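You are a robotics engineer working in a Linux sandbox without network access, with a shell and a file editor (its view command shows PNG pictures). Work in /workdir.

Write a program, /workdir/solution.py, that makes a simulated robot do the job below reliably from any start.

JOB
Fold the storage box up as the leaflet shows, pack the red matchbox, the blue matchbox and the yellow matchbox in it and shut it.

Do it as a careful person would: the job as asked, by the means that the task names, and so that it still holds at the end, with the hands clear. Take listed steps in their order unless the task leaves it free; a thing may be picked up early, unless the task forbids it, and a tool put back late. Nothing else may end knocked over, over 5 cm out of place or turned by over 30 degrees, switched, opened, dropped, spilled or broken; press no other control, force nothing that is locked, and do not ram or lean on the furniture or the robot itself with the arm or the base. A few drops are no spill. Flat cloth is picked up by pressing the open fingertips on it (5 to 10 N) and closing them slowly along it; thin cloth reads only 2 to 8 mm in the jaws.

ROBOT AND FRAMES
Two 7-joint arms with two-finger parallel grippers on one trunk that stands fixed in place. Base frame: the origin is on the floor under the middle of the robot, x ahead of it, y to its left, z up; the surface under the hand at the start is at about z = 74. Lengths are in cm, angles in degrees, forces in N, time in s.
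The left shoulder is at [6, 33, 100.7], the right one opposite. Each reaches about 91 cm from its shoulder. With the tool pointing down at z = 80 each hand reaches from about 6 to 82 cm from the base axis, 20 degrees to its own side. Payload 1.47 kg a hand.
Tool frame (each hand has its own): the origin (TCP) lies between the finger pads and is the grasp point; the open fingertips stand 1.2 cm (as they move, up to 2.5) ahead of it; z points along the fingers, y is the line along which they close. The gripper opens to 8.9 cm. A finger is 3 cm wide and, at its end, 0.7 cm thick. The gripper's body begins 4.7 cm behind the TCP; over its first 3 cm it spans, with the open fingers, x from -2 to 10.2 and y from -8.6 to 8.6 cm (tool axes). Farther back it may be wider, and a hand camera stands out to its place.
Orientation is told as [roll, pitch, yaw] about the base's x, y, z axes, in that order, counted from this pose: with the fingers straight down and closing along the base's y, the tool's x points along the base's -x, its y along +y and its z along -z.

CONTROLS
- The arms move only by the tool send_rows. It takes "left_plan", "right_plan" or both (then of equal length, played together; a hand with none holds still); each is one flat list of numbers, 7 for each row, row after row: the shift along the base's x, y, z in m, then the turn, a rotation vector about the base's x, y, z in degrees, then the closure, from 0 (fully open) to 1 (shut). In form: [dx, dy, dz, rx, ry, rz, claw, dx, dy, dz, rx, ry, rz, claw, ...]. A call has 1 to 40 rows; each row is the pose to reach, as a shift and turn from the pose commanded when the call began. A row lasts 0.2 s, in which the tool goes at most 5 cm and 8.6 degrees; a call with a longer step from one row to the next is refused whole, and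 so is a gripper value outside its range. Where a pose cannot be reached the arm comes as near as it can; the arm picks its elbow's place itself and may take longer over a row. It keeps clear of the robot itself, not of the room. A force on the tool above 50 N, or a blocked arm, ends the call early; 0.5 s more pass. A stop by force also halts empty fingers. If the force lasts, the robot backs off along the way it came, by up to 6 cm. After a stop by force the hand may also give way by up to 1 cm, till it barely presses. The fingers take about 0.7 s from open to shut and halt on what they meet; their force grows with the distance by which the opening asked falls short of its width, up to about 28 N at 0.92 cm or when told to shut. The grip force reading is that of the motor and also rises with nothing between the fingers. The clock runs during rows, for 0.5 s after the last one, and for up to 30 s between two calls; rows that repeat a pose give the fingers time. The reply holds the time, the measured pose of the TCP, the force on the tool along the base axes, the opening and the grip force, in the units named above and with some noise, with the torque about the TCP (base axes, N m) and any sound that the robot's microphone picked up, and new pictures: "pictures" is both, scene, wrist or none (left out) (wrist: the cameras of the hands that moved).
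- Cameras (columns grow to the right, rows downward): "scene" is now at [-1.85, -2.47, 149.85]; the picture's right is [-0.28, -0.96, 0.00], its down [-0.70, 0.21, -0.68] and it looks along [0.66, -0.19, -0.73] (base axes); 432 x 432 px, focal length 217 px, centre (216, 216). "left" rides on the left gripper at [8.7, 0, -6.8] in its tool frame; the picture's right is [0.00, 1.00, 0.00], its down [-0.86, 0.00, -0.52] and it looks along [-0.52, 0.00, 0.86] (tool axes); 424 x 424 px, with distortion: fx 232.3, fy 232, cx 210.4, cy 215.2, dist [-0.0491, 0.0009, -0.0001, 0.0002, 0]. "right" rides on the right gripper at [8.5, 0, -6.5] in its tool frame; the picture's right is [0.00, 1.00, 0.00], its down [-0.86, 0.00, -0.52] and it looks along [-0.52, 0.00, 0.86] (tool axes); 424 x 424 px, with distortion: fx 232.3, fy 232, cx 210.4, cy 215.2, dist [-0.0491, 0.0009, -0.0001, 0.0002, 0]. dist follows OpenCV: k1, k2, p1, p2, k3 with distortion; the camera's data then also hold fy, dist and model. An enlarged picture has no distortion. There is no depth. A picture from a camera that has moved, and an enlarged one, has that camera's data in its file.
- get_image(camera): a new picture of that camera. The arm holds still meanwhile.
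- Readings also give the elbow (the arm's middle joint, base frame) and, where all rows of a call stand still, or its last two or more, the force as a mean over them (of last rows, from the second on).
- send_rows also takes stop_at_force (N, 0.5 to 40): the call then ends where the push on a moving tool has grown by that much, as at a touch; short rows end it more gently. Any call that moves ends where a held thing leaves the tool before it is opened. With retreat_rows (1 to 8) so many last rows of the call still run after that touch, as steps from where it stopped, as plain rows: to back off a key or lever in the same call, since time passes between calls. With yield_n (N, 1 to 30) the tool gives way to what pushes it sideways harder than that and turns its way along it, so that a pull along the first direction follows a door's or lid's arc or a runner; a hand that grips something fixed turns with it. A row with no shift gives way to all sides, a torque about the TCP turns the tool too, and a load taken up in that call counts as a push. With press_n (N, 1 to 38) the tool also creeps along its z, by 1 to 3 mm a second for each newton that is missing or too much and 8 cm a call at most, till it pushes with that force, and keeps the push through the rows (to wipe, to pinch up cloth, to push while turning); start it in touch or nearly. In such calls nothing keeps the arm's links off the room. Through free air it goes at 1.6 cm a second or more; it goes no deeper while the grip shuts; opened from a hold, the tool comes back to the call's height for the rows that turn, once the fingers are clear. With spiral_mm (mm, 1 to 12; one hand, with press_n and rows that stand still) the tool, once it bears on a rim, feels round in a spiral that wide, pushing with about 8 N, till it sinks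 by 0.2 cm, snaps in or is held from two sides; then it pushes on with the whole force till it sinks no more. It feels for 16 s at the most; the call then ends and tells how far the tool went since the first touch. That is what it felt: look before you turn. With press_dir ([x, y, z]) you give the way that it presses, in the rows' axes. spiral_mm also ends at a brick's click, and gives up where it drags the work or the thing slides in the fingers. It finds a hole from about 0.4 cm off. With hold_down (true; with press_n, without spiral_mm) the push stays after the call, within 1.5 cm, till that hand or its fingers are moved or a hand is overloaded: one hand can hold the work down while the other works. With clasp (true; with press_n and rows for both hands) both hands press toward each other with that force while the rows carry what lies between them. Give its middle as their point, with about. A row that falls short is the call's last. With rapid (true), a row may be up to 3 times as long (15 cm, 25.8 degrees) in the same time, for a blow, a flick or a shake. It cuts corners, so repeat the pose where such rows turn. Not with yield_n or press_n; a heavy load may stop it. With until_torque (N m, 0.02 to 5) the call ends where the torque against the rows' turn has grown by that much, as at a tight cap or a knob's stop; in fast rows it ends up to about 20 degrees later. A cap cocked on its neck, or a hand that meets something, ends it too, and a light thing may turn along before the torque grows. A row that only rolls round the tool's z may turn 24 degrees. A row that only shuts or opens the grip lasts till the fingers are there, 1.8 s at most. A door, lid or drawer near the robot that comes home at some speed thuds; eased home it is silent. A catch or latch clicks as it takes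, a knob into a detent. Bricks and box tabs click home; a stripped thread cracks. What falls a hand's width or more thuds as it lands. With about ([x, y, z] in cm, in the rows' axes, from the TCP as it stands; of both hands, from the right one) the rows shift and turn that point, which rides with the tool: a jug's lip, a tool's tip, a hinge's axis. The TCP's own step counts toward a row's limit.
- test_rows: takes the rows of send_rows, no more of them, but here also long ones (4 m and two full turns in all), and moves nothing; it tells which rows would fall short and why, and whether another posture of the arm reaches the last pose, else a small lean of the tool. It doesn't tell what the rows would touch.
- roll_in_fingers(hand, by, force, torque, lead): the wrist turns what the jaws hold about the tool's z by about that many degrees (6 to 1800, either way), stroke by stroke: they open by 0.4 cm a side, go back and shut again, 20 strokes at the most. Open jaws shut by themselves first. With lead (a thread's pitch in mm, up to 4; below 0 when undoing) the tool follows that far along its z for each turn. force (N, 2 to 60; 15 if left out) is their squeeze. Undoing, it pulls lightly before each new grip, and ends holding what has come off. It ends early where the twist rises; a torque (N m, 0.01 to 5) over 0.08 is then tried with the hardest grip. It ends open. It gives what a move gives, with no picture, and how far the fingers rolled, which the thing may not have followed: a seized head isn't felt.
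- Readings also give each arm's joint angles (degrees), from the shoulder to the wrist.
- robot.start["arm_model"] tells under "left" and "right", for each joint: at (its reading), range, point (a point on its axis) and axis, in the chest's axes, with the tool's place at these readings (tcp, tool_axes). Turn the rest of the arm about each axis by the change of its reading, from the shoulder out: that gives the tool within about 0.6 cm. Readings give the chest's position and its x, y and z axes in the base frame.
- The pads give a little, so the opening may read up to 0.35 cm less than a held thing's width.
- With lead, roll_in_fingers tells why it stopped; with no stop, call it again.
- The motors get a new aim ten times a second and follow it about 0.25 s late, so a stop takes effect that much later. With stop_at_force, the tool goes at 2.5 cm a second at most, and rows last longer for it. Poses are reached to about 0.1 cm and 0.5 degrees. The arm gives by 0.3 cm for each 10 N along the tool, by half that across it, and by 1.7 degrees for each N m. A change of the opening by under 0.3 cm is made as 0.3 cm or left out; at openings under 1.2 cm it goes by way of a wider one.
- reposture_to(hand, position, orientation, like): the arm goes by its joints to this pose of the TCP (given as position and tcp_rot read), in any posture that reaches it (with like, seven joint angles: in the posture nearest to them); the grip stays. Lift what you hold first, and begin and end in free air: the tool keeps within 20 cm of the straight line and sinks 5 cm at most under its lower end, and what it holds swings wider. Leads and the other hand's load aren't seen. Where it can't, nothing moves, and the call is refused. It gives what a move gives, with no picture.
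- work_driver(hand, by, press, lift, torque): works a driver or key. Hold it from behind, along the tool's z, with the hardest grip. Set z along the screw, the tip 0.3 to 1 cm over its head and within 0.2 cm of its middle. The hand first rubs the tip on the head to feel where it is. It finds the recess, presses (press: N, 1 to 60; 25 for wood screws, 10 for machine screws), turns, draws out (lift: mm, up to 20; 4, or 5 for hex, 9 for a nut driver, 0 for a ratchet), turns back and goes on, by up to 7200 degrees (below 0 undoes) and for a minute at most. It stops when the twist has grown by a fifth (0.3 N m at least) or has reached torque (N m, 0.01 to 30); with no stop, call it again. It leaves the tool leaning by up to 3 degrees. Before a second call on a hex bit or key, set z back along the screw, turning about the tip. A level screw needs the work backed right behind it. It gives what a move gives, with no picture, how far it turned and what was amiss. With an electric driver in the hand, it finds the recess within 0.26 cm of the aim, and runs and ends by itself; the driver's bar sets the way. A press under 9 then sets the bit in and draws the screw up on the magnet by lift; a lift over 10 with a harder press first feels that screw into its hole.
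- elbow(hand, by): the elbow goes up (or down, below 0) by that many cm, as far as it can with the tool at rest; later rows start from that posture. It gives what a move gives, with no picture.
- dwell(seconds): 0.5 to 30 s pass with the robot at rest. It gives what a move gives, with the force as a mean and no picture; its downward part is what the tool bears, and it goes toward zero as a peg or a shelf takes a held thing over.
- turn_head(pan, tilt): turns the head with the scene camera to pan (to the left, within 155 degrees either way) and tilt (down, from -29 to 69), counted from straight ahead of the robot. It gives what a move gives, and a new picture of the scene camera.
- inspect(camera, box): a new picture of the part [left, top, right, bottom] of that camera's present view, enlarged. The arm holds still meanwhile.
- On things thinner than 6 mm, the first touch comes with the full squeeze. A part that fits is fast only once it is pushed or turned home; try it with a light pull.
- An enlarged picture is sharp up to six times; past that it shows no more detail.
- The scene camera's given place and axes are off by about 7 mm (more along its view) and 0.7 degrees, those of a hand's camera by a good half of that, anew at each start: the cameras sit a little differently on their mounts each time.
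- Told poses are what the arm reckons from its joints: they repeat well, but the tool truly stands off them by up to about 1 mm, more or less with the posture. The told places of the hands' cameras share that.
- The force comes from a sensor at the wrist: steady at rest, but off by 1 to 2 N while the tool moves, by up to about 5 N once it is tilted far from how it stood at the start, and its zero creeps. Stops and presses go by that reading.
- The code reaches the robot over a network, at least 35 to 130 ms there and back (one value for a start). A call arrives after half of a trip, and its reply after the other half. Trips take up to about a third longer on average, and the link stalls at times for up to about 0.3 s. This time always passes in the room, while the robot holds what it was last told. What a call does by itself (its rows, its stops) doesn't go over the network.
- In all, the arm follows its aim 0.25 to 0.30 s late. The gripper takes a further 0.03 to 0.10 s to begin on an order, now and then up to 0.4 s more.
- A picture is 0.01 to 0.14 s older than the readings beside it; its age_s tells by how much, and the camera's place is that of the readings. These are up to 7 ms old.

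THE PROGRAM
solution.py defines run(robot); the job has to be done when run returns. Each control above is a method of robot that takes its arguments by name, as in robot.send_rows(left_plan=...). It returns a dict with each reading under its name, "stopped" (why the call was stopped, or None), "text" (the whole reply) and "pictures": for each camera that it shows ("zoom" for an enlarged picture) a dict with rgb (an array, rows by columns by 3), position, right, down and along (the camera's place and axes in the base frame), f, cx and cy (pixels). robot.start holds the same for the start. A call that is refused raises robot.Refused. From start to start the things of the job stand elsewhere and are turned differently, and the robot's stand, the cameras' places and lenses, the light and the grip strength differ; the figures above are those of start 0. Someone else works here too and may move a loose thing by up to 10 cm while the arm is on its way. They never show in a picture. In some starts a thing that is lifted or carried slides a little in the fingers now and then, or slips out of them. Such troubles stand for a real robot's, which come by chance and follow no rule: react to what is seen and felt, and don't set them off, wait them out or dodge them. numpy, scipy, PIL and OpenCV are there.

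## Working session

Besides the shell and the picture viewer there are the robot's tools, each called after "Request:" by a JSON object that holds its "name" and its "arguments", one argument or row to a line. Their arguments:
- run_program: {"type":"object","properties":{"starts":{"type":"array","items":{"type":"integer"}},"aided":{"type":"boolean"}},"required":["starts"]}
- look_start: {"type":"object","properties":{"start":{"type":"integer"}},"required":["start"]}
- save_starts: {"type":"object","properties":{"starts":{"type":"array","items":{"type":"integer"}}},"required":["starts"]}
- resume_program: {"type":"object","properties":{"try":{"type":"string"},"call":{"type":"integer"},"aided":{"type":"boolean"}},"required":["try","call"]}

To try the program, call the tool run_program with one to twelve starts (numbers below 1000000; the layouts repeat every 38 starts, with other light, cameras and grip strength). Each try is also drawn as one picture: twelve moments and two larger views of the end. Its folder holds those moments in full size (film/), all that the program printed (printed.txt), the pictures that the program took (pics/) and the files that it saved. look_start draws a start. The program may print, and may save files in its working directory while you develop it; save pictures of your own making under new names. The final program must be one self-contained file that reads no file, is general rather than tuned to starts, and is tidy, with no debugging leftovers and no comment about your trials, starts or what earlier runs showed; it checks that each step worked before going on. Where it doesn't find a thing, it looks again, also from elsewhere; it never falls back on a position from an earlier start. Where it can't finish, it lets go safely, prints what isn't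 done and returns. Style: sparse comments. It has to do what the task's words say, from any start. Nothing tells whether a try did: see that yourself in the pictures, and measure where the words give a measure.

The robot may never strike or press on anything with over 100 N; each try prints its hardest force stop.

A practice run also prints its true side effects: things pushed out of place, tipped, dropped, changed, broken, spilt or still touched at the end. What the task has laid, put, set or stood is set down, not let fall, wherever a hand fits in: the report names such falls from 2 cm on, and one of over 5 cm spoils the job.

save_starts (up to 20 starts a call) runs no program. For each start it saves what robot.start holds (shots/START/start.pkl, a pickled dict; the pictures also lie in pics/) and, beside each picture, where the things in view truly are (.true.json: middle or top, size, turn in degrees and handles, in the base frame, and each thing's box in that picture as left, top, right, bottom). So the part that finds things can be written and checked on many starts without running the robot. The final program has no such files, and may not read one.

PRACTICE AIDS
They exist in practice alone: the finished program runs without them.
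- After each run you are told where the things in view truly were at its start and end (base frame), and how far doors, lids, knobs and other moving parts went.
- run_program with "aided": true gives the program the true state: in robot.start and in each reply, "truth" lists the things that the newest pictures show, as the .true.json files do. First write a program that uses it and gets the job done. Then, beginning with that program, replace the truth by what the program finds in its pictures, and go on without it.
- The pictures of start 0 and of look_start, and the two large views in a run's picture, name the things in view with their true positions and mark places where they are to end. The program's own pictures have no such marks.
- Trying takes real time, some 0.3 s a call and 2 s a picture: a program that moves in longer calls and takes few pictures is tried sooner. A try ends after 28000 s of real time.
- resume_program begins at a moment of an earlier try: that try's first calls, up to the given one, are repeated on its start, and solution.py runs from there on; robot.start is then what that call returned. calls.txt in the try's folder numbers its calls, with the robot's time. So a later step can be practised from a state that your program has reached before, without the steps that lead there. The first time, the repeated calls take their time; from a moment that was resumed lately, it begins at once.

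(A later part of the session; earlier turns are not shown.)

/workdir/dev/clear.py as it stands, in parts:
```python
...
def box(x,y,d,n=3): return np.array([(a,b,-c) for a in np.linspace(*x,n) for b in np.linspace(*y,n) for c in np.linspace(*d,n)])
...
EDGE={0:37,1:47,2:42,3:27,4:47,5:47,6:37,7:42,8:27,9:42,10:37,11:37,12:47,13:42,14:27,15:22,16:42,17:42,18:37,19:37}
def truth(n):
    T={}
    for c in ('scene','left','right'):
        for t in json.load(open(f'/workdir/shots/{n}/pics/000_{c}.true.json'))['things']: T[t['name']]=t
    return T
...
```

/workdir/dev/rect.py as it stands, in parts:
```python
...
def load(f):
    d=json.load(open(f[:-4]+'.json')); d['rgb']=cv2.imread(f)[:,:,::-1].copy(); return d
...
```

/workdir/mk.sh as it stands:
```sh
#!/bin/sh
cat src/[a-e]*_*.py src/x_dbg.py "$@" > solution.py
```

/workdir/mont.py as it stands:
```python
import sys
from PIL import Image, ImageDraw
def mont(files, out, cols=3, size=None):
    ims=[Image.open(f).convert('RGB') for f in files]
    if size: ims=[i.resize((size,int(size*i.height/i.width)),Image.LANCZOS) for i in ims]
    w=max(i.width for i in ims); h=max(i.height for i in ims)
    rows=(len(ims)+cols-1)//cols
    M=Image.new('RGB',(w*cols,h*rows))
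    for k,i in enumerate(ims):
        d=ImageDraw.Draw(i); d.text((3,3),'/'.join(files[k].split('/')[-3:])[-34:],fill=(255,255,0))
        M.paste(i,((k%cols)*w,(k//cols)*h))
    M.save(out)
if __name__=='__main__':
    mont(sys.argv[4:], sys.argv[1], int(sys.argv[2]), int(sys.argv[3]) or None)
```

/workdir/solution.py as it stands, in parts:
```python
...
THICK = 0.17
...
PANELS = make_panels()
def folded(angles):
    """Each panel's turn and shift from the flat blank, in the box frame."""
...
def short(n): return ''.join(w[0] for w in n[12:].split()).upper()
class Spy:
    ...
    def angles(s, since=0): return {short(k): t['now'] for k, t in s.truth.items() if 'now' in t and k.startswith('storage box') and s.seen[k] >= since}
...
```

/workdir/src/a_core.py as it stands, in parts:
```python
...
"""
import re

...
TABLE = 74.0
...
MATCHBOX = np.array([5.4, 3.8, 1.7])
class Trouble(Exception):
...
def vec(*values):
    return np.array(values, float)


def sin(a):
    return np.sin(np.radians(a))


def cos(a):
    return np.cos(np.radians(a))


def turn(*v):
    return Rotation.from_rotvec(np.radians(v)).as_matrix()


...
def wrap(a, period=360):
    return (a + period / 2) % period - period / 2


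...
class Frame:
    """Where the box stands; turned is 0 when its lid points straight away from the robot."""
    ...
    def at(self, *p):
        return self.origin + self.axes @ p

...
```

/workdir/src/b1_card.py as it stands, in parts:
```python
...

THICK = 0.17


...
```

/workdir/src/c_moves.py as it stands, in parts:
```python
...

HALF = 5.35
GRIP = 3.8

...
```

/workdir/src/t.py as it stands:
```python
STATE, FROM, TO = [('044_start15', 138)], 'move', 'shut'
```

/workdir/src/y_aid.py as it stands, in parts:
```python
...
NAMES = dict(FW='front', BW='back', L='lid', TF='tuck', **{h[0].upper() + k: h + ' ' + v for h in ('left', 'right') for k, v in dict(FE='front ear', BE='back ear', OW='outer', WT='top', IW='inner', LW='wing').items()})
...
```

View /workdir/tmp/m.png

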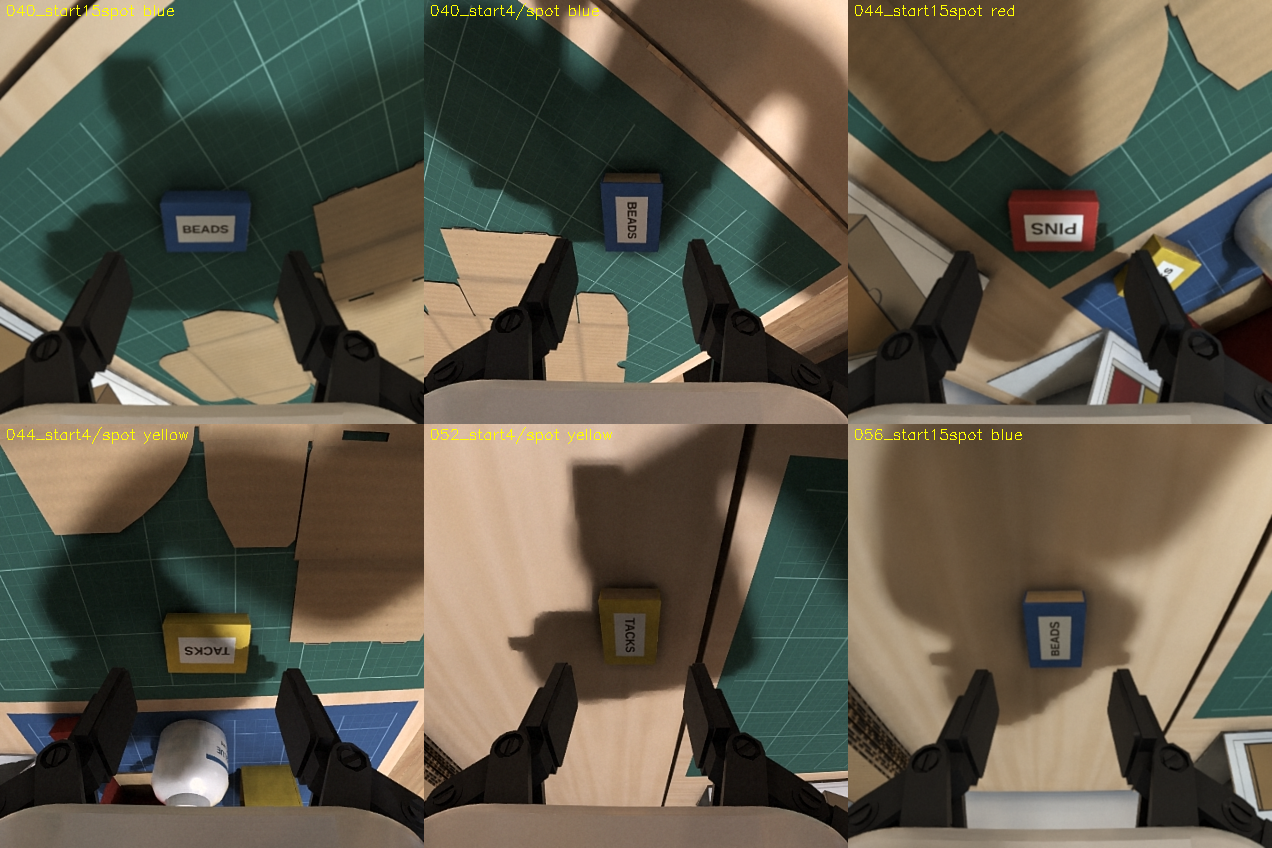

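```bash
cd /workdir; cat > src/b2_see.py <<'E'

# ---------------------------------------------------------------- seeing

def outline_marks():
    """Points along every panel's outline as [panel, x, y, inward x, inward y], and a map of the flat blank."""
    marks, flat = [], np.full((1000, 1000), -1, np.int8)
    for k, (*_, outline) in enumerate(PANELS.values()):
        corners = np.array(outline, float)
        cv2.fillPoly(flat, [np.int32(16 * (corners * 16 + 499.5))], k, shift=4)
        sense = np.sign(cv2.contourArea(np.float32(corners), True))
        for a, b in zip(corners, np.roll(corners, -1, 0)):
            n, (x, y) = int(norm(b - a) / 0.45), (b - a) / max(norm(b - a), 1e-9)
            marks += [(k, *(a + (b - a) * i / n), -sense * y, sense * x) for i in range(1, n)]
    return np.array(marks), flat


MARKS, FLAT = outline_marks()


class View:
    """A picture and its camera; mount is how far that sits shifted and turned from where it is told to be."""

    def __init__(self, picture, mount=np.zeros(6)):
        self.picture, self.rgb = picture, np.float32(picture['rgb'])
        self.focal, self.centre = vec(picture['f'], picture.get('fy', picture['f'])), vec(picture['cx'], picture['cy']) - 0.5
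        self.bend = picture.get('dist', (0, 0))[:2]
        self.usable = np.zeros(self.rgb.shape[:2], np.float32)
        self.usable[3:-3, 3:-3] = 1
        if 'dist' in picture:
            self.usable[372:] = self.usable[232:, :150] = self.usable[232:, 268:] = 0
        self.remount(mount)

    def remount(self, mount):
        axes = np.array([self.picture[k] for k in ('right', 'down', 'along')], float).T
        self.position, self.axes = self.picture['position'] + axes @ mount[:3], axes @ turn(*mount[3:])

    def stretched(self, xy):
        square = np.minimum((xy ** 2).sum(-1, keepdims=True), 4)
        return 1 + self.bend[0] * square + self.bend[1] * square ** 2

    def project(self, points):
        p = (points - self.position) @ self.axes
        xy = p[..., :2] / np.maximum(p[..., 2:], 1e-3)
        return xy * self.stretched(xy) * self.focal + self.centre

    def rays(self, pixels):
        xy = seen = (pixels - self.centre) / self.focal
        for _ in range(5):
            xy = seen / self.stretched(xy)
        return np.column_stack([xy, np.ones(len(xy))]) @ self.axes.T

    def sample(self, pixels):
        """The colours at a grid of pixels, and whether each is clear of the hand and the picture's border."""
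        pixels = np.float32(pixels.clip(-9, 999))
        return [cv2.remap(image, pixels, None, cv2.INTER_LINEAR) for image in (self.rgb, self.usable)]

    def from_above(self, centre, half, scale, z):
        x, y = np.meshgrid(*[c + np.arange(-half * scale, half * scale + 1) / scale for c in centre[:2]])
        rgb, usable = self.sample(self.project(np.stack([x, y, np.full_like(x, z)], -1)))
        return cv2.cvtColor(rgb / 255, cv2.COLOR_RGB2HSV) * (usable[..., None] > 0.99), x, y


def tinted(hsv, name):
    hue, within, saturation = dict(red=(-2, 16, 0.45), yellow=(51, 11, 0.55), blue=(218, 20, 0.4), green=(160, 30, 0.25), card=(28, 16, 0.25))[name]
    return np.float32((abs(wrap(hsv[..., 0] - hue)) < within) & (hsv[..., 1] > saturation) & (hsv[..., 2] > 0.06))


def best_match(layers, scale, turns):
    """Slides and turns patterns over their maps; gives the best sum of mean values, its row, column and turn."""
    best = (-np.inf,)
    for a in turns:
        total = 0
        for image, weight, pattern, half in layers:
            x, y = np.meshgrid(*[np.arange(-int(half * scale), int(half * scale) + 1) / scale] * 2)
            kernel = np.float32(pattern(x * cos(a) + y * sin(a), y * cos(a) - x * sin(a)))
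            total = total + weight * cv2.filter2D(image, -1, kernel / kernel.sum(), borderType=cv2.BORDER_CONSTANT)
        row, column = np.unravel_index(total.argmax(), total.shape)
        best = max(best, (total[row, column], row, column, a))
    return best


def flat_panel(x, y):
    return FLAT[np.clip(y * 16 + 500, 0, 999).astype(int), np.clip(x * 16 + 500, 0, 999).astype(int)]


def find_blank(view):
    """The rough place of the flat blank: card inside its outline and green mat around it."""
    hsv, x, y = view.from_above((55, -25), 55, 1.5, TABLE)

    def inside(u, v):
        return flat_panel(-v, u) >= 0

    def around(u, v):
        return ndimage.binary_dilation(inside(u, v), iterations=5) & ~inside(u, v)

    green, card = tinted(hsv, 'green'), tinted(hsv, 'card')
    score, row, column, turned = best_match([(card - green, 1, inside, 28), (green - card, 1, around, 32)], 1.5, range(-180, 180, 4))
    return Frame(x[row, column], y[row, column], turned) if score > 0.8 else None


def find_mat(views, near):
    """The borders of the green mat under the blank: edge (the table's, in front of it), back, left and right."""
    maps = [view.from_above(near, 55, 4, TABLE) for view in views]
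    (_, x, y), green = maps[0], np.uint8(sum(tinted(hsv, 'green') for hsv, _, _ in maps) > 0)
    parts, count = ndimage.label(cv2.morphologyEx(green, cv2.MORPH_OPEN, np.ones((5, 5))))
    keep = [k for k in range(1, count + 1) if (parts == k).sum() > 400 and np.hypot(x - near[0], y - near[1])[parts == k].min() < 24]
    if not keep:
        raise Trouble('the mat was not found')
    (front, back), (right, left) = (np.percentile(v[np.isin(parts, keep)], (0.2, 99.8)) for v in (x, y))
    return SimpleNamespace(edge=front - 1.6, back=back, left=left, right=right)


def find_matchbox(view, colour, near, half, labelled=True):
    """[x, y, yaw of the long side] of the matchbox by its label and frame, or, lying face down, by its colour alone."""
    def rectangle(outer, inner=(-1, -1)):
        def within(u, v, size):
            return np.clip(0.5 + 8 * np.minimum(size[0] / 2 - abs(u), size[1] / 2 - abs(v)), 0, 1)
        return lambda u, v: within(u, v, outer) - within(u, v, inner)

    turns = np.arange(0, 180, 12)
    for scale in (4, 12):
        hsv, x, y = view.from_above(near, half + 5, scale, TABLE + MATCHBOX[2] - 0.4 * (not labelled))
        paint, pale = tinted(hsv, colour), np.float32((hsv[..., 1] < 0.36) & (hsv[..., 2] > 0.06))
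        if labelled:
            layers = [(paint, 0.55, rectangle(MATCHBOX, LABEL), 3.5), (pale, 0.45, rectangle(LABEL), 3.5)]
        else:
            layers = [(paint, 1, rectangle(MATCHBOX), 3.5), (paint, -0.4, rectangle(MATCHBOX + 1.6, MATCHBOX), 4.5),
                      (paint, -0.8, rectangle(MATCHBOX + 3.6, MATCHBOX + 1.6), 6)]
        score, row, column, along = best_match(layers, scale, turns)
        near, half, turns = (x[row, column], y[row, column]), 1, along + np.arange(-9, 10, 1.5)
    return vec(*near, along) if score > 0.72 else None


def placed(box, angles):
    axes, shifts = map(np.array, zip(*folded(angles).values()))
    return box.axes @ axes, box.origin + shifts @ box.axes.T


def carried(axes, shifts, marks, offset=0, height=THICK / 2):
    panel = marks[:, 0].astype(int)
    flat = np.column_stack([marks[:, 1:3] + offset, np.full(len(marks), height)])
    return np.einsum('nij,nj->ni', axes[panel], flat) + shifts[panel]


def panel_at(view, axes, shifts, pixels):
    """Which panel the camera would see at each pixel; -1 for none."""
    start, ways = np.einsum('kij,ki->kj', axes, view.position - shifts)[:, None], view.rays(pixels) @ axes
    depth = (THICK / 2 - start[..., 2]) / (ways[..., 2] + 1e-9)
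    hit = start + depth[..., None] * ways
    depth[(flat_panel(hit[..., 0], hit[..., 1]) != np.arange(len(axes))[:, None]) | (depth < 0)] = np.inf
    return np.where(np.isfinite(depth.min(0)), depth.argmin(0), -1)


def find_edges(view, box, angles, reach):
    """The outline points that should show, each with its normal and the best edge within reach pixels along that."""
    axes, shifts = placed(box, angles)
    pixels, ahead, inward, face = (view.project(carried(axes, shifts, MARKS, *at)) for at in (
        (), (0.1 * MARKS[:, :2:-1] * (1, -1),), (0.1 * MARKS[:, 3:],), (0, THICK)))
    normals = (ahead - pixels)[:, ::-1] * (1, -1)
    normals *= (np.sign(((pixels - inward) * normals).sum(1)) / (norm(normals, axis=1) + 1e-9))[:, None]
    own, (inner, outer) = MARKS[:, 0].astype(int), (panel_at(view, axes, shifts, pixels + k * normals) for k in (-0.8, 0.8))
    rim = outer < 0
    shows = (inner == own) & (rim | (abs((axes[own, :, 2] * axes[outer, :, 2]).sum(1)) < 0.85))
    thickness = abs(((face - pixels) * normals).sum(1)) * rim
    offsets = np.arange(-reach - 2.5, reach + 2.6, 0.5)
    rgb, usable = view.sample(pixels[:, None] + (offsets + thickness[:, None])[..., None] * normals[:, None])
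    light = ndimage.uniform_filter1d(rgb.mean(2), 9, axis=1) + 8
    warmer, brighter = (-ndimage.gaussian_filter1d(v, 1.8, axis=1, order=1) / light for v in (rgb[..., 0] - rgb[..., 1], rgb.mean(2)))
    strength = np.where(rim[:, None] & (warmer > 0.02), np.maximum(warmer / 0.06, abs(brighter) / 0.08), abs(brighter) / 0.08)
    strength = np.where(rim[:, None] & (warmer < -0.03), 0, strength)[:, 4:-4]
    offsets, rows = offsets[4:-4], np.arange(len(MARKS))
    peak = (strength * (1 - 0.4 * abs(offsets) / reach))[:, 1:-1].argmax(1) + 1
    before, top, after = (strength[rows, peak + k] for k in (-1, 0, 1))
    shift = offsets[peak] + np.clip(0.25 * (after - before) / np.maximum(2 * top - before - after, 1e-3), -0.5, 0.5)
    keep = shows & (usable.min(1) > 0.99)
    return SimpleNamespace(marks=MARKS[keep], normals=normals[keep], rim=rim[keep], shift=shift[keep], strength=np.minimum(top, 1)[keep],
                           pixels=(pixels + shift[:, None] * normals)[keep])


def fit(views, box, angles, free=(), reaches=(10, 5, 2.5), mount=None):
    """Moves the box and its free folds (and, given a mount, the camera) till the outlines lie on the pictures' edges."""
    first = vec(*box.origin[:2], box.turned, *[angles.get(name, 0) for name in free], *([] if mount is None else mount))
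    doubt = vec(2, 2, 6, *[5] * len(free), *([] if mount is None else (0.4, 0.4, 0.8, 0.4, 0.4, 0.4)))

    def state(x):
        for view in views * (mount is not None):
            view.remount(x[-6:])
        return Frame(*x[:3]), {**angles, **dict(zip(free, x[3:]))}

    def errors(x, edges):
        axes, shifts = placed(*state(x))
        return np.concatenate([((view.project(carried(axes, shifts, e.marks)) - e.pixels) * e.normals).sum(1) * e.strength * (0.5 + 0.5 * e.rim)
                               for view, e in zip(views, edges)] + [(x - first) / doubt])

    x = first
    for reach in reaches:
        edges = [find_edges(view, *state(x), reach) for view in views]
        x = least_squares(errors, x, args=(edges,), loss='cauchy', f_scale=reach / 4, x_scale=doubt, max_nfev=8).x
    return (*state(x), x[-6:])


def support(view, box, angles):
    """For each outline point that should show, from 0 to 1, how well the picture bears it out."""
    edges = find_edges(view, box, angles, 1.5)
    return edges.strength
E
sed -i 's/^import re$/import re\nfrom types import SimpleNamespace/; s/^MATCHBOX = .*/MATCHBOX, LABEL = np.array([5.4, 3.8, 1.7]), (3.7, 1.9)/' src/a_core.py
./mk.sh src/y_aid.py src/t.py
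cat > dev/vis.py <<'E'
import sys; sys.path.insert(0,'.'); sys.path.insert(0,'dev')
import pickle,time,glob
from solution import *
def tr(l):
    t=l['truth']['storage box']; A={NAMES[short(k)]:v['now'] for k,v in l['truth'].items() if 'now' in v and k.startswith('storage box')}
    return Frame(t['centre'][0],t['centre'][1],t['yaw']+90),A
def draw(view,box,angles,reach=2.5,k=3,crop=None):
    im=cv2.resize(np.uint8(np.clip(view.rgb*1.4,0,255)),None,fx=k,fy=k,interpolation=cv2.INTER_CUBIC)
    e=find_edges(view,box,angles,reach); P=e.pixels-e.shift[:,None]*e.normals
    for p,q,r,s in zip(P,e.pixels,e.rim,e.strength):
        a,b=[tuple(int(v) for v in (z+.5)*k) for z in (p,q)]
        if s>.3: cv2.line(im,a,b,(255,255,255),1)
        cv2.circle(im,a,1,((0,255,0) if r else (0,255,255)) if s>.5 else (255,0,0),-1)
    lo=np.maximum(P.min(0)-12,0)*k; hi=(P.max(0)+12)*k
    return im[int(lo[1]):int(hi[1]),int(lo[0]):int(hi[0])]
def sheet(ims,cols,name='tmp/m.png'):
    h=max(i.shape[0] for i in ims); w=max(i.shape[1] for i in ims); M=np.zeros((h*-(-len(ims)//cols),w*cols,3),np.uint8)
    for n,i in enumerate(ims): M[n//cols*h:n//cols*h+i.shape[0],n%cols*w:n%cols*w+i.shape[1]]=i
    cv2.imwrite(name,M[:,:,::-1])
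E
cat > tmp/a.py <<'E'
from vis import *
import clear
for n in range(20):
    d=pickle.load(open(f'shots/{n}/start.pkl','rb')); T=clear.truth(n); t0=time.time()
    v=View(d['pictures']['scene']); b=find_blank(v); t=T['storage box']
    if b is None: print(n,'none'); continue
    m=find_mat([v],b.origin); g=T.get('glue pot',{'centre':[0,0]})['centre']
    print(n,b.origin[:2]-t['centre'][:2],b.turned-t['yaw']-90,vec(m.edge-g[0]+21.5,m.back-g[0]-17.5,m.left-g[1]+6.2,m.right-g[1]+56.5),'%.1f'%(time.time()-t0))
E
PYTHONPATH=dev python3 tmp/a.py
```

```text
Traceback (most recent call last):
  File "/workdir/tmp/a.py", line 1, in <module>
    from vis import *
  File "/workdir/dev/vis.py", line 3, in <module>
    from solution import *
  File "/workdir/solution.py", line 10, in <module>
    import cv2
ModuleNotFoundError: No module named 'cv2'
```

```bash
cd /workdir; echo $PYTHONPATH; sed -i '1i import sys; sys.path.insert(0,"dev")' tmp/a.py; python3 tmp/a.py
```

```text
0 [ 1.03 -0.1 ] -1.0 [ 1.23 -1.17 -0.55  1.75] 0.5
1 [0.87 1.37] 3.0 [ 0.57 -1.33  1.87  3.42] 0.4
2 [ 0.27 -0.17] 1.0 [63.82 61.17  6.53  8.58] 0.4
3 [-0.13 -0.93] 2.0 [-0.18 -0.83 -0.38 -0.08] 0.4
4 [0.33 0.2 ] 0.0 [ 0.48 -1.42  0.45  1.5 ] 0.4
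5 [-0.3  -0.03] -2.0 [-0.35 -1.25  0.12  0.42] 0.4
6 none
7 [-0.03 -0.1 ] -1.0 [63.07 61.92  6.2   6.75] 0.3
8 [-1.13  0.77] -1.0 [-0.93 -3.08  0.37  2.17] 0.3
9 [2.1  0.13] 0.0 [65.4  64.25  1.28  1.08] 0.4
10 [-0.13 -0.07] -1.0 [-0.43 -1.83  0.03  0.83] 0.4
11 [ 0.73 -0.9 ] 1.0 [ 0.23 -0.67 -0.55 -0.5 ] 0.4
12 [ 1.07 -0.33] -3.0 [ 1.07  0.42  0.12 -0.08] 0.4
13 [-0.4  1.2] 0.0 [-0.1  -1.5   0.7   1.75] 0.4
14 [ 1.2  -0.83] 0.0 [ 1.15  0.25 -0.38  0.17] 0.4
15 [2.17 1.2 ] -2.0 [13.82 -0.33  0.7   2.5 ] 0.4
16 [ 0.17 -0.5 ] 1.0 [ 0.32 -1.33 -0.3   1.  ] 0.4
17 [1.37 1.1 ] 0.0 [0.57 0.17 1.45 1.75] 0.4
18 [-0.8   0.17] -3.0 [57.65 56.   -3.38 -2.33] 0.4
19 [0.03 0.8 ] -1.0 [-0.27 -1.67  0.7   1.25] 0.4
```

```bash
cd /workdir; cat > tmp/a.py <<'E'
import sys; sys.path.insert(0,"dev")
from vis import *
import clear
def stat(v,P):
    rgb,u=v.sample(v.project(P)[None]); rgb=rgb[0][u[0]>.99]
    if len(rgb)<10: return '-'
    h=cv2.cvtColor(rgb[None]/255,cv2.COLOR_RGB2HSV)[0]; m=np.median(h,0); return '%3.0f %.2f %.2f'%tuple(m)
rng=np.random.default_rng(0)
for n in range(20):
    d=pickle.load(open(f'shots/{n}/start.pkl','rb')); T=clear.truth(n); t=T['storage box']; b=Frame(*t['centre'][:2],t['yaw']+90)
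    L=rng.uniform((-21,-11),(21,27),(3000,2)); ins=flat_panel(*L.T)>=0
    P=np.array([b.at(*p,0) for p in L]); e=clear.EDGE[n]
    on=(P[:,0]>e+3)&(P[:,0]<e+37)&(P[:,1]<-7)&(P[:,1]>-48)
    print(n,*[c+' card '+stat(View(d['pictures'][c]),P[ins])+' mat '+stat(View(d['pictures'][c]),P[~ins&on])+' |' for c in('scene','right')])
E
python3 tmp/a.py; python3 mont.py tmp/m.png 2 600 shots/6/pics/000_scene.png shots/15/pics/000_scene.png
```

```text
0 scene card  30 0.44 0.62 mat 153 0.32 0.29 | right card  31 0.37 0.80 mat 162 0.36 0.40 |
1 scene card  34 0.37 0.42 mat 163 0.36 0.23 | right card  34 0.36 0.62 mat 168 0.38 0.33 |
2 scene card  35 0.39 0.72 mat 153 0.33 0.35 | right card  38 0.35 0.83 mat 160 0.39 0.43 |
3 scene card  35 0.34 0.51 mat 157 0.42 0.10 | right card  43 0.23 0.67 mat 164 0.45 0.14 |
4 scene card  31 0.37 0.55 mat 155 0.32 0.27 | right card  31 0.36 0.63 mat 165 0.37 0.30 |
5 scene card  37 0.24 0.53 mat 178 0.43 0.28 | right card  40 0.21 0.70 mat 179 0.45 0.41 |
6 scene card  34 0.24 0.57 mat 172 0.39 0.28 | right card  29 0.25 0.77 mat 166 0.35 0.19 |
7 scene card  37 0.30 0.53 mat 171 0.41 0.28 | right card  35 0.30 0.66 mat 170 0.41 0.35 |
8 scene card  29 0.40 0.42 mat 164 0.34 0.21 | right card  31 0.37 0.65 mat 168 0.37 0.35 |
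9 scene card  29 0.28 0.51 mat 179 0.24 0.29 | right card  37 0.18 0.56 mat 185 0.48 0.35 |
10 scene card  33 0.44 0.46 mat 152 0.35 0.23 | right card  35 0.39 0.52 mat 161 0.40 0.28 |
11 scene card  37 0.30 0.51 mat 172 0.40 0.28 | right card  33 0.27 0.47 mat 178 0.44 0.27 |
12 scene card  33 0.34 0.57 mat 167 0.38 0.29 | right card  33 0.33 0.77 mat 168 0.39 0.39 |
13 scene card  31 0.37 0.55 mat 165 0.35 0.28 | right card  33 0.35 0.68 mat 165 0.39 0.38 |
14 scene card  32 0.35 0.65 mat 162 0.35 0.31 | right card  34 0.34 0.68 mat 165 0.39 0.33 |
15 scene card  30 0.44 0.45 mat 138 0.32 0.22 | right card  36 0.35 0.63 mat 158 0.38 0.28 |
16 scene card  34 0.32 0.60 mat 169 0.38 0.30 | right card  31 0.32 0.69 mat 170 0.39 0.35 |
17 scene card  34 0.36 0.49 mat 165 0.38 0.25 | right card  32 0.33 0.71 mat 168 0.39 0.38 |
18 scene card  34 0.32 0.58 mat 169 0.38 0.31 | right card  32 0.35 0.83 mat 165 0.37 0.45 |
19 scene card  34 0.38 0.54 mat 157 0.36 0.26 | right card  36 0.34 0.66 mat 163 0.40 0.35 |
```

View /workdir/tmp/m.png

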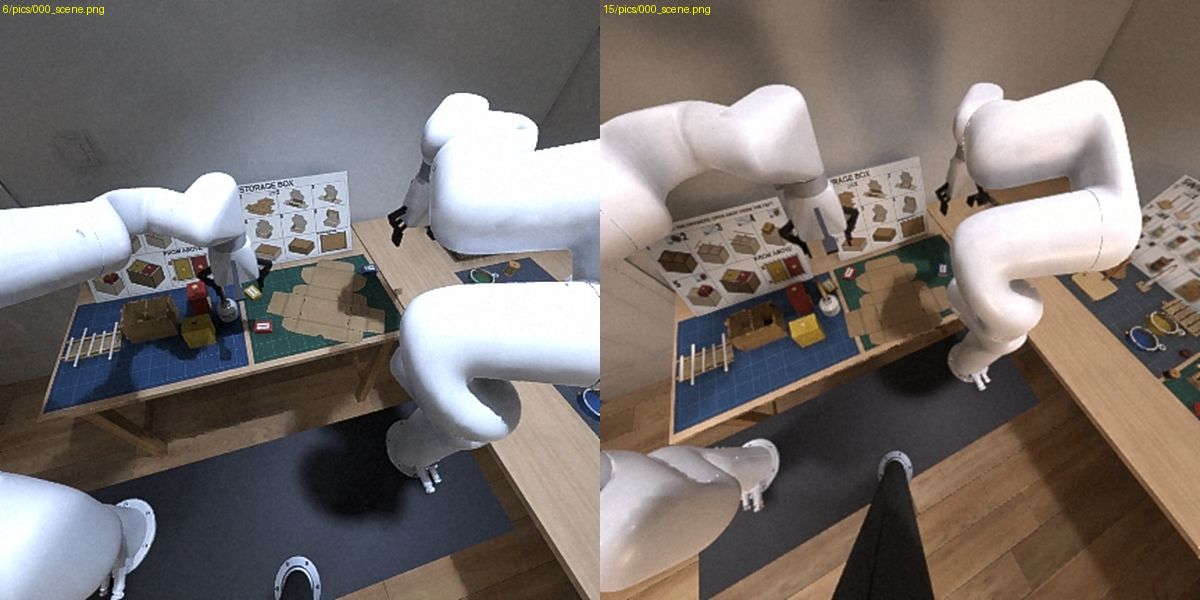

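```bash
cd /workdir; python3 - <<'E'
p='src/b2_see.py'; s=open(p).read()
s=s.replace('''    def __init__(self, picture, mount=np.zeros(6)):
        self.picture, self.rgb = picture, np.float32(picture['rgb'])''','''    def __init__(self, picture, mount=np.zeros(6), gains=1):
        self.picture, self.rgb = picture, np.float32(picture['rgb'] * gains)''')
s=s.replace("green=(160, 30, 0.25), card=(28, 16, 0.25))","green=(158, 32, 0.2))")
s=s.replace("        return cv2.cvtColor(rgb / 255, cv2.COLOR_RGB2HSV) * (usable[..., None] > 0.99), x, y","        return rgb * (usable[..., None] > 0.99), x, y")
s=s.replace('''def tinted(hsv, name):
    hue, within, saturation = dict(red=(-2, 16, 0.45), yellow=(51, 11, 0.55), blue=(218, 20, 0.4), green=(158, 32, 0.2))[name]
    return np.float32((abs(wrap(hsv[..., 0] - hue)) < within) & (hsv[..., 1] > saturation) & (hsv[..., 2] > 0.06))
''','''def tinted(rgb, name):
    middle, within, least, most = TINTS[name]
    hue, saturation, value = cv2.split(cv2.cvtColor(rgb / 255, cv2.COLOR_RGB2HSV))
    return np.float32((abs(wrap(hue - middle)) <= within) & (saturation >= least) & (saturation <= most) & (value > 0.05))
''')
s=s.replace("MARKS, FLAT = outline_marks()\n","""MARKS, FLAT = outline_marks()
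CARD = vec(1.21, 1.01, 0.78)
TINTS = dict(red=(-2, 16, 0.45, 1), yellow=(51, 11, 0.55, 1), blue=(218, 20, 0.4, 1), green=(158, 32, 0.2, 1), pale=(0, 180, 0, 0.36))
""")
a=s.index('def find_blank'); b=s.index('def find_mat(')
s=s[:a]+s[b:]
s=s.replace("sum(tinted(hsv, 'green') for hsv, _, _ in maps)","sum(tinted(rgb, 'green') for rgb, _, _ in maps)")
s=s.replace("        hsv, x, y = view.from_above(near, half + 5","        rgb, x, y = view.from_above(near, half + 5")
s=s.replace("paint, pale = tinted(hsv, colour), np.float32((hsv[..., 1] < 0.36) & (hsv[..., 2] > 0.06))","paint, pale = tinted(rgb, colour), tinted(rgb, 'pale')")
s=s.replace('''    axes, shifts = map(np.array, zip(*folded(angles).values()))
    return box.axes @ axes, box.origin + shifts @ box.axes.T
''','''    """The panels' turns and shifts in the base frame; a barely raised back wall leaves the lid lying and the floor tipped."""
    axes, shifts = map(np.array, zip(*folded(angles).values()))
    back = angles.get('back', 0)
    tipped = box.axes @ turn(-back * (back < 32), 0, 0)
    return tipped @ axes, box.at(0, HALF, 0) + (shifts - (0, HALF, 0)) @ tipped.T
''')
s=s.replace('''def find_edges(''','''def find_box(view, guess, angles, half, turns):
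    """The rough place of the box: card within its outline as the camera sees it, and mat around that."""
    rgb, x, y = view.from_above(guess.origin, half, 1.5, TABLE)
    warmth = np.clip(1 + 12 * (rgb[..., 0] - rgb[..., 1]) / (rgb.mean(2) + 8), -1, 1) * rgb.any(2)
    u, v = np.mgrid[-36:36:0.5, -36:36:0.5]
    ground = guess.origin + np.stack([-v, u, 0 * u], -1).reshape(-1, 3) @ guess.axes.T
    card = panel_at(view, *placed(guess, angles), view.project(ground)).reshape(u.shape) >= 0
    layers = [(warmth, weight, lambda u, v, mask=mask: ndimage.map_coordinates(mask, (2 * u + 72, 2 * v + 72), order=0), 32)
              for weight, mask in ((0.5, card), (-0.5, ndimage.binary_dilation(card, iterations=6) & ~card))]
    score, row, column, turned = best_match(layers, 1.5, guess.turned + turns)
    return Frame(x[row, column], y[row, column], turned) if score > 0.4 else None


def card_gains(views, box):
    """The gains for red, green and blue that take the camera's colour cast off the flat blank."""
    points = carried(*placed(box, {}), MARKS, MARKS[:, 3:])[None]
    seen = np.concatenate([rgb[usable > 0.99] for rgb, usable in (view.sample(view.project(points)) for view in views)])
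    seen = seen[seen.sum(1) >= np.median(seen.sum(1))]
    return CARD / np.median(seen / seen.mean(1, keepdims=True), 0)


def find_edges(''')
a=s.index('def support(')
s=s[:a]+'''def support(view, box, angles):
    """For each outline point that should show, how well the picture bears it out, from 0 to 1."""
    return find_edges(view, box, angles, 1.5).strength


def best_angle(view, box, angles, name):
    step = 2 if name in ('back', 'lid') else 4
    return max(range(-4, 105, step), key=lambda a: (support(view, box, {**angles, name: a}) - 0.5).sum())


def measure_box(view, box, angles, doubtful=()):
    """The place and the folds of the box; the doubtful folds are tried over their whole range."""
    for attempt in range(2):
        box, angles, _ = fit([view], box, angles, list(angles))
        for name in doubtful:
            angles[name] = best_angle(view, box, angles, name)
        box, angles, _ = fit([view], box, angles, list(angles), (4, 2.5))
        if support(view, box, angles).mean() > 0.6:
            return box, angles
        box = find_box(view, box, angles, 40, np.arange(-32, 33, 4)) or box
    return None
'''
open(p,'w').write(s)
p='src/c_moves.py'; s=open(p).read(); s=s.replace("HALF = 5.35\n",""); open(p,'w').write(s)
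p='src/b1_card.py'; s=open(p).read(); s=s.replace("THICK = 0.17\n","THICK, HALF = 0.17, 5.35\n"); open(p,'w').write(s)
E
./mk.sh src/y_aid.py src/t.py
cat > tmp/a.py <<'E'
import sys; sys.path.insert(0,"dev")
from vis import *
import clear
out=[]
for n in range(20):
    d=pickle.load(open(f'shots/{n}/start.pkl','rb')); T=clear.truth(n); t0=time.time()
    v=View(d['pictures']['scene']); b=find_box(v,Frame(55,-25,0),{},55,np.arange(-180,180,4)); t=T['storage box']
    out.append('%d none'%n if b is None else '%d %s %.0f %.1fs'%(n,b.origin[:2]-t['centre'][:2],b.turned-t['yaw']-90,time.time()-t0))
print(' | '.join(out))
E
python3 tmp/a.py
cat > tmp/b.py <<'E'
import sys; sys.path.insert(0,"dev")
from vis import *
import solution as S
def mount_for(L):
    views=[View(l['pics'][0]) for l in L]; st=[tr(l) for l in L]; x=np.zeros(6)
    for reach in (10,5,2.5):
        for v in views: v.remount(x)
        E=[find_edges(v,*s,reach) for v,s in zip(views,st)]
        def err(x):
            o=[]
            for v,s,e in zip(views,st,E):
                v.remount(x); o.append(((v.project(carried(*placed(*s),e.marks))-e.pixels)*e.normals).sum(1)*e.strength)
            return np.concatenate(o+[x])
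        x=least_squares(err,x,loss='cauchy',f_scale=reach/4).x
    return x
if __name__=='__main__':
  for runs in (('044_start4','052_start4'),('044_start15','056_start15')):
    L=[l for r in runs for l in pickle.load(open(f'runs/{r}/looks.pkl','rb')) if not l['tag'].startswith('spot')]
    m=mount_for(L); print(runs,m); np.save('tmp/mount_%s.npy'%runs[0][4:],m); ims=[]
    for l in L:
        v=View(l['pics'][0],m); b,A=tr(l); t0=time.time()
        A0={k:a for k,a in A.items() if a>20}
        r=measure_box(v,Frame(*(b.origin[:2]+(.6,-.5)),b.turned+2),{k:a+3 for k,a in A0.items()})
        if r is None: print(l['tag'],'none',support(v,b,A).mean()); ims.append(draw(v,b,A,k=2)); continue
        print('%-6s'%l['tag'],r[0].origin[:2]-b.origin[:2],'%.1f sup %.2f %.1fs'%(r[0].turned-b.turned,support(v,*r).mean(),time.time()-t0),' '.join('%s%+.0f'%(''.join(w[0] for w in k.split()),a-A[k]) for k,a in r[1].items()))
        ims.append(draw(v,*r,k=2))
    if runs[0]=='044_start4': sheet([ims[i] for i in (0,2,6,8,10,16)],2)
E
python3 tmp/b.py
```

```text
0 [ 1.03 -0.1 ] -1 0.4s | 1 [0.2  2.03] -1 0.4s | 2 [-0.4  0.5] 1 0.4s | 3 [-0.13 -0.27] -2 0.4s | 4 [ 0.33 -0.47] 0 0.4s | 5 [-0.3  -0.03] -2 0.4s | 6 [0.6  0.27] 0 0.4s | 7 [-0.7 -0.1] -1 0.4s | 8 [-1.13  0.77] -1 0.4s | 9 [ 2.77 -0.53] 0 0.4s | 10 [-0.13 -0.07] -1 0.4s | 11 [ 0.73 -0.9 ] 1 0.4s | 12 [ 1.73 -0.33] 1 0.4s | 13 [-0.4   0.53] 0 0.4s | 14 [ 1.2  -0.83] 0 0.4s | 15 none | 16 [ 0.17 -0.5 ] 1 0.4s | 17 [1.37 1.1 ] 0 0.4s | 18 [-0.8 -0.5] 1 0.4s | 19 [-0.63  0.8 ] -1 0.4s
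('044_start4', '052_start4') [ 0.24  0.18 -0.3  -0.5  -0.3  -0.26]
drag   [0.01 0.04] -0.1 sup 0.78 0.1s 
front  [ 0.14 -0.03] 0.0 sup 0.92 0.1s f+1
back   [ 0.02 -0.  ] -0.6 sup 0.86 0.1s f+1 b+1
beL    [ 0.01 -0.01] 0.1 sup 0.88 0.1s f+1 b+1 lbe-1
beR    [0.11 0.03] 0.3 sup 0.90 0.1s f+3 b+1 lbe-0 rbe-1
feL    [ 0.1  -0.09] -0.0 sup 0.88 0.2s lfe-1 f+1 b+1 lbe-1 rbe-0
feR    [0.03 0.08] 0.0 sup 0.87 0.2s lfe+0 f+1 rfe-1 b+1 lbe+0 rbe-1
outR   [-0.01  0.24] -0.5 sup 0.88 0.2s lfe+3 f+1 rfe-2 b+1 lbe+2 ro-4 rbe-2
outL   [-0.04  0.04] -0.5 sup 0.86 0.2s lfe+1 f+1 lo-32 rfe+1 b+0 lbe+10 ro-1 rbe+1
inL    [0.02 0.09] -0.7 sup 0.83 0.2s li-319 lfe+10 lt+1 f+1 lo+6 rfe+1 b+1 lbe+10 ro-1 rbe-1
inR    [0.   0.21] -0.2 sup 0.94 0.2s li-3 lfe+9 lt-0 f+1 lo+3 rfe+4 b+1 lbe+10 ro-3 rbe+4 rt+17 ri+4
pack1  [ 0.48 -0.44] 0.5 sup 0.83 0.2s li+2 lfe-1 lt+3 f-4 lo-6 rfe+17 b+2 lbe-1 ro+5 rbe+17 rt+9 ri+3
pack2  [ 0.15 -1.01] 0.2 sup 0.87 0.2s li+4 lfe+3 lt-68 f+1 lo-5 rfe+3 b+1 lbe+3 ro+10 rbe+23 rt+3 ri+3
pack3  [-0.06 -0.03] 0.1 sup 0.88 0.2s li+6 lfe+6 lt-7 f+2 lo-0 rfe+7 b+0 lbe+6 ro+6 rbe+7 rt+4 ri+2
flapsR [0.45 0.24] 0.7 sup 0.86 0.3s li-5 lfe+4 lt+2 f-4 lo+1 rfe+2 b+2 lbe+5 ro-2 rbe+3 rt+8 ri+6 rw-4 t-2
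flapL  [ 0.48 -0.62] 0.2 sup 0.80 0.3s li+51 lfe-8 lt-71 f-4 lo-1 rfe-0 b+1 lbe-7 ro+7 rbe-6 rt+10 ri+3 rw+6 lw-9 t-3
shut   [ 0.36 -0.69] -0.4 sup 0.77 0.3s li+3 lfe+3 lt+4 f+2 lo-9 rfe+7 b+3 lbe+3 ro-274 rbe+9 rt+3 ri+3 rw+3 l+2 lw+3 t+2
('044_start15', '056_start15') [ 0.44  0.17  0.17 -0.39  0.1   0.13]
drag   [0.01 0.06] -0.0 sup 0.81 0.1s 
front  [-0.01  0.02] 0.2 sup 0.88 0.1s f+0
move   [0.32 0.06] -0.3 sup 0.80 0.1s f+4
back   [ 0.07 -0.06] -0.3 sup 0.81 0.1s f+2 b+1
beL    [-0.04  0.02] -0.1 sup 0.83 0.1s f+7 b+1 lbe+17
beR    [0.09 0.04] -0.3 sup 0.85 0.1s f+6 b+2 lbe+15 rbe+0
feL    [0.04 0.  ] 0.3 sup 0.89 0.2s lfe-2 f+7 b+1 lbe+0 rbe+0
feR    [-0.02 -0.07] 0.4 sup 0.60 0.4s lfe+20 f+6 rfe-3 b-1 lbe+27 rbe+2
outR   [-0.08  0.22] 0.1 sup 0.81 0.2s lfe+1 f+7 rfe-4 b+1 lbe+4 ro-4 rbe-3
outL   [-0.08 -0.  ] -0.1 sup 0.86 0.2s lfe+0 f+2 lo-0 rfe-0 b-2 lbe+18 ro+1 rbe+2
inL    [-0.11  0.02] -0.0 sup 0.88 0.2s lfe+7 li+1 lt-2 f+2 lo+1 rfe+4 b+1 lbe+8 ro-0 rbe-0
inR    [-0.05  0.04] 0.3 sup 0.94 0.2s lfe+5 li+3 lt-5 f+1 lo+2 rfe+0 b+0 lbe+3 ro-2 rbe+1 ri+1 rt+3
pack1  [0.81 0.22] 0.4 sup 0.70 0.2s lfe+5 li+3 lt-2 f-2 lo+4 rfe+2 b+2 lbe+3 ro+1 rbe+3 ri-1 rt+3
```

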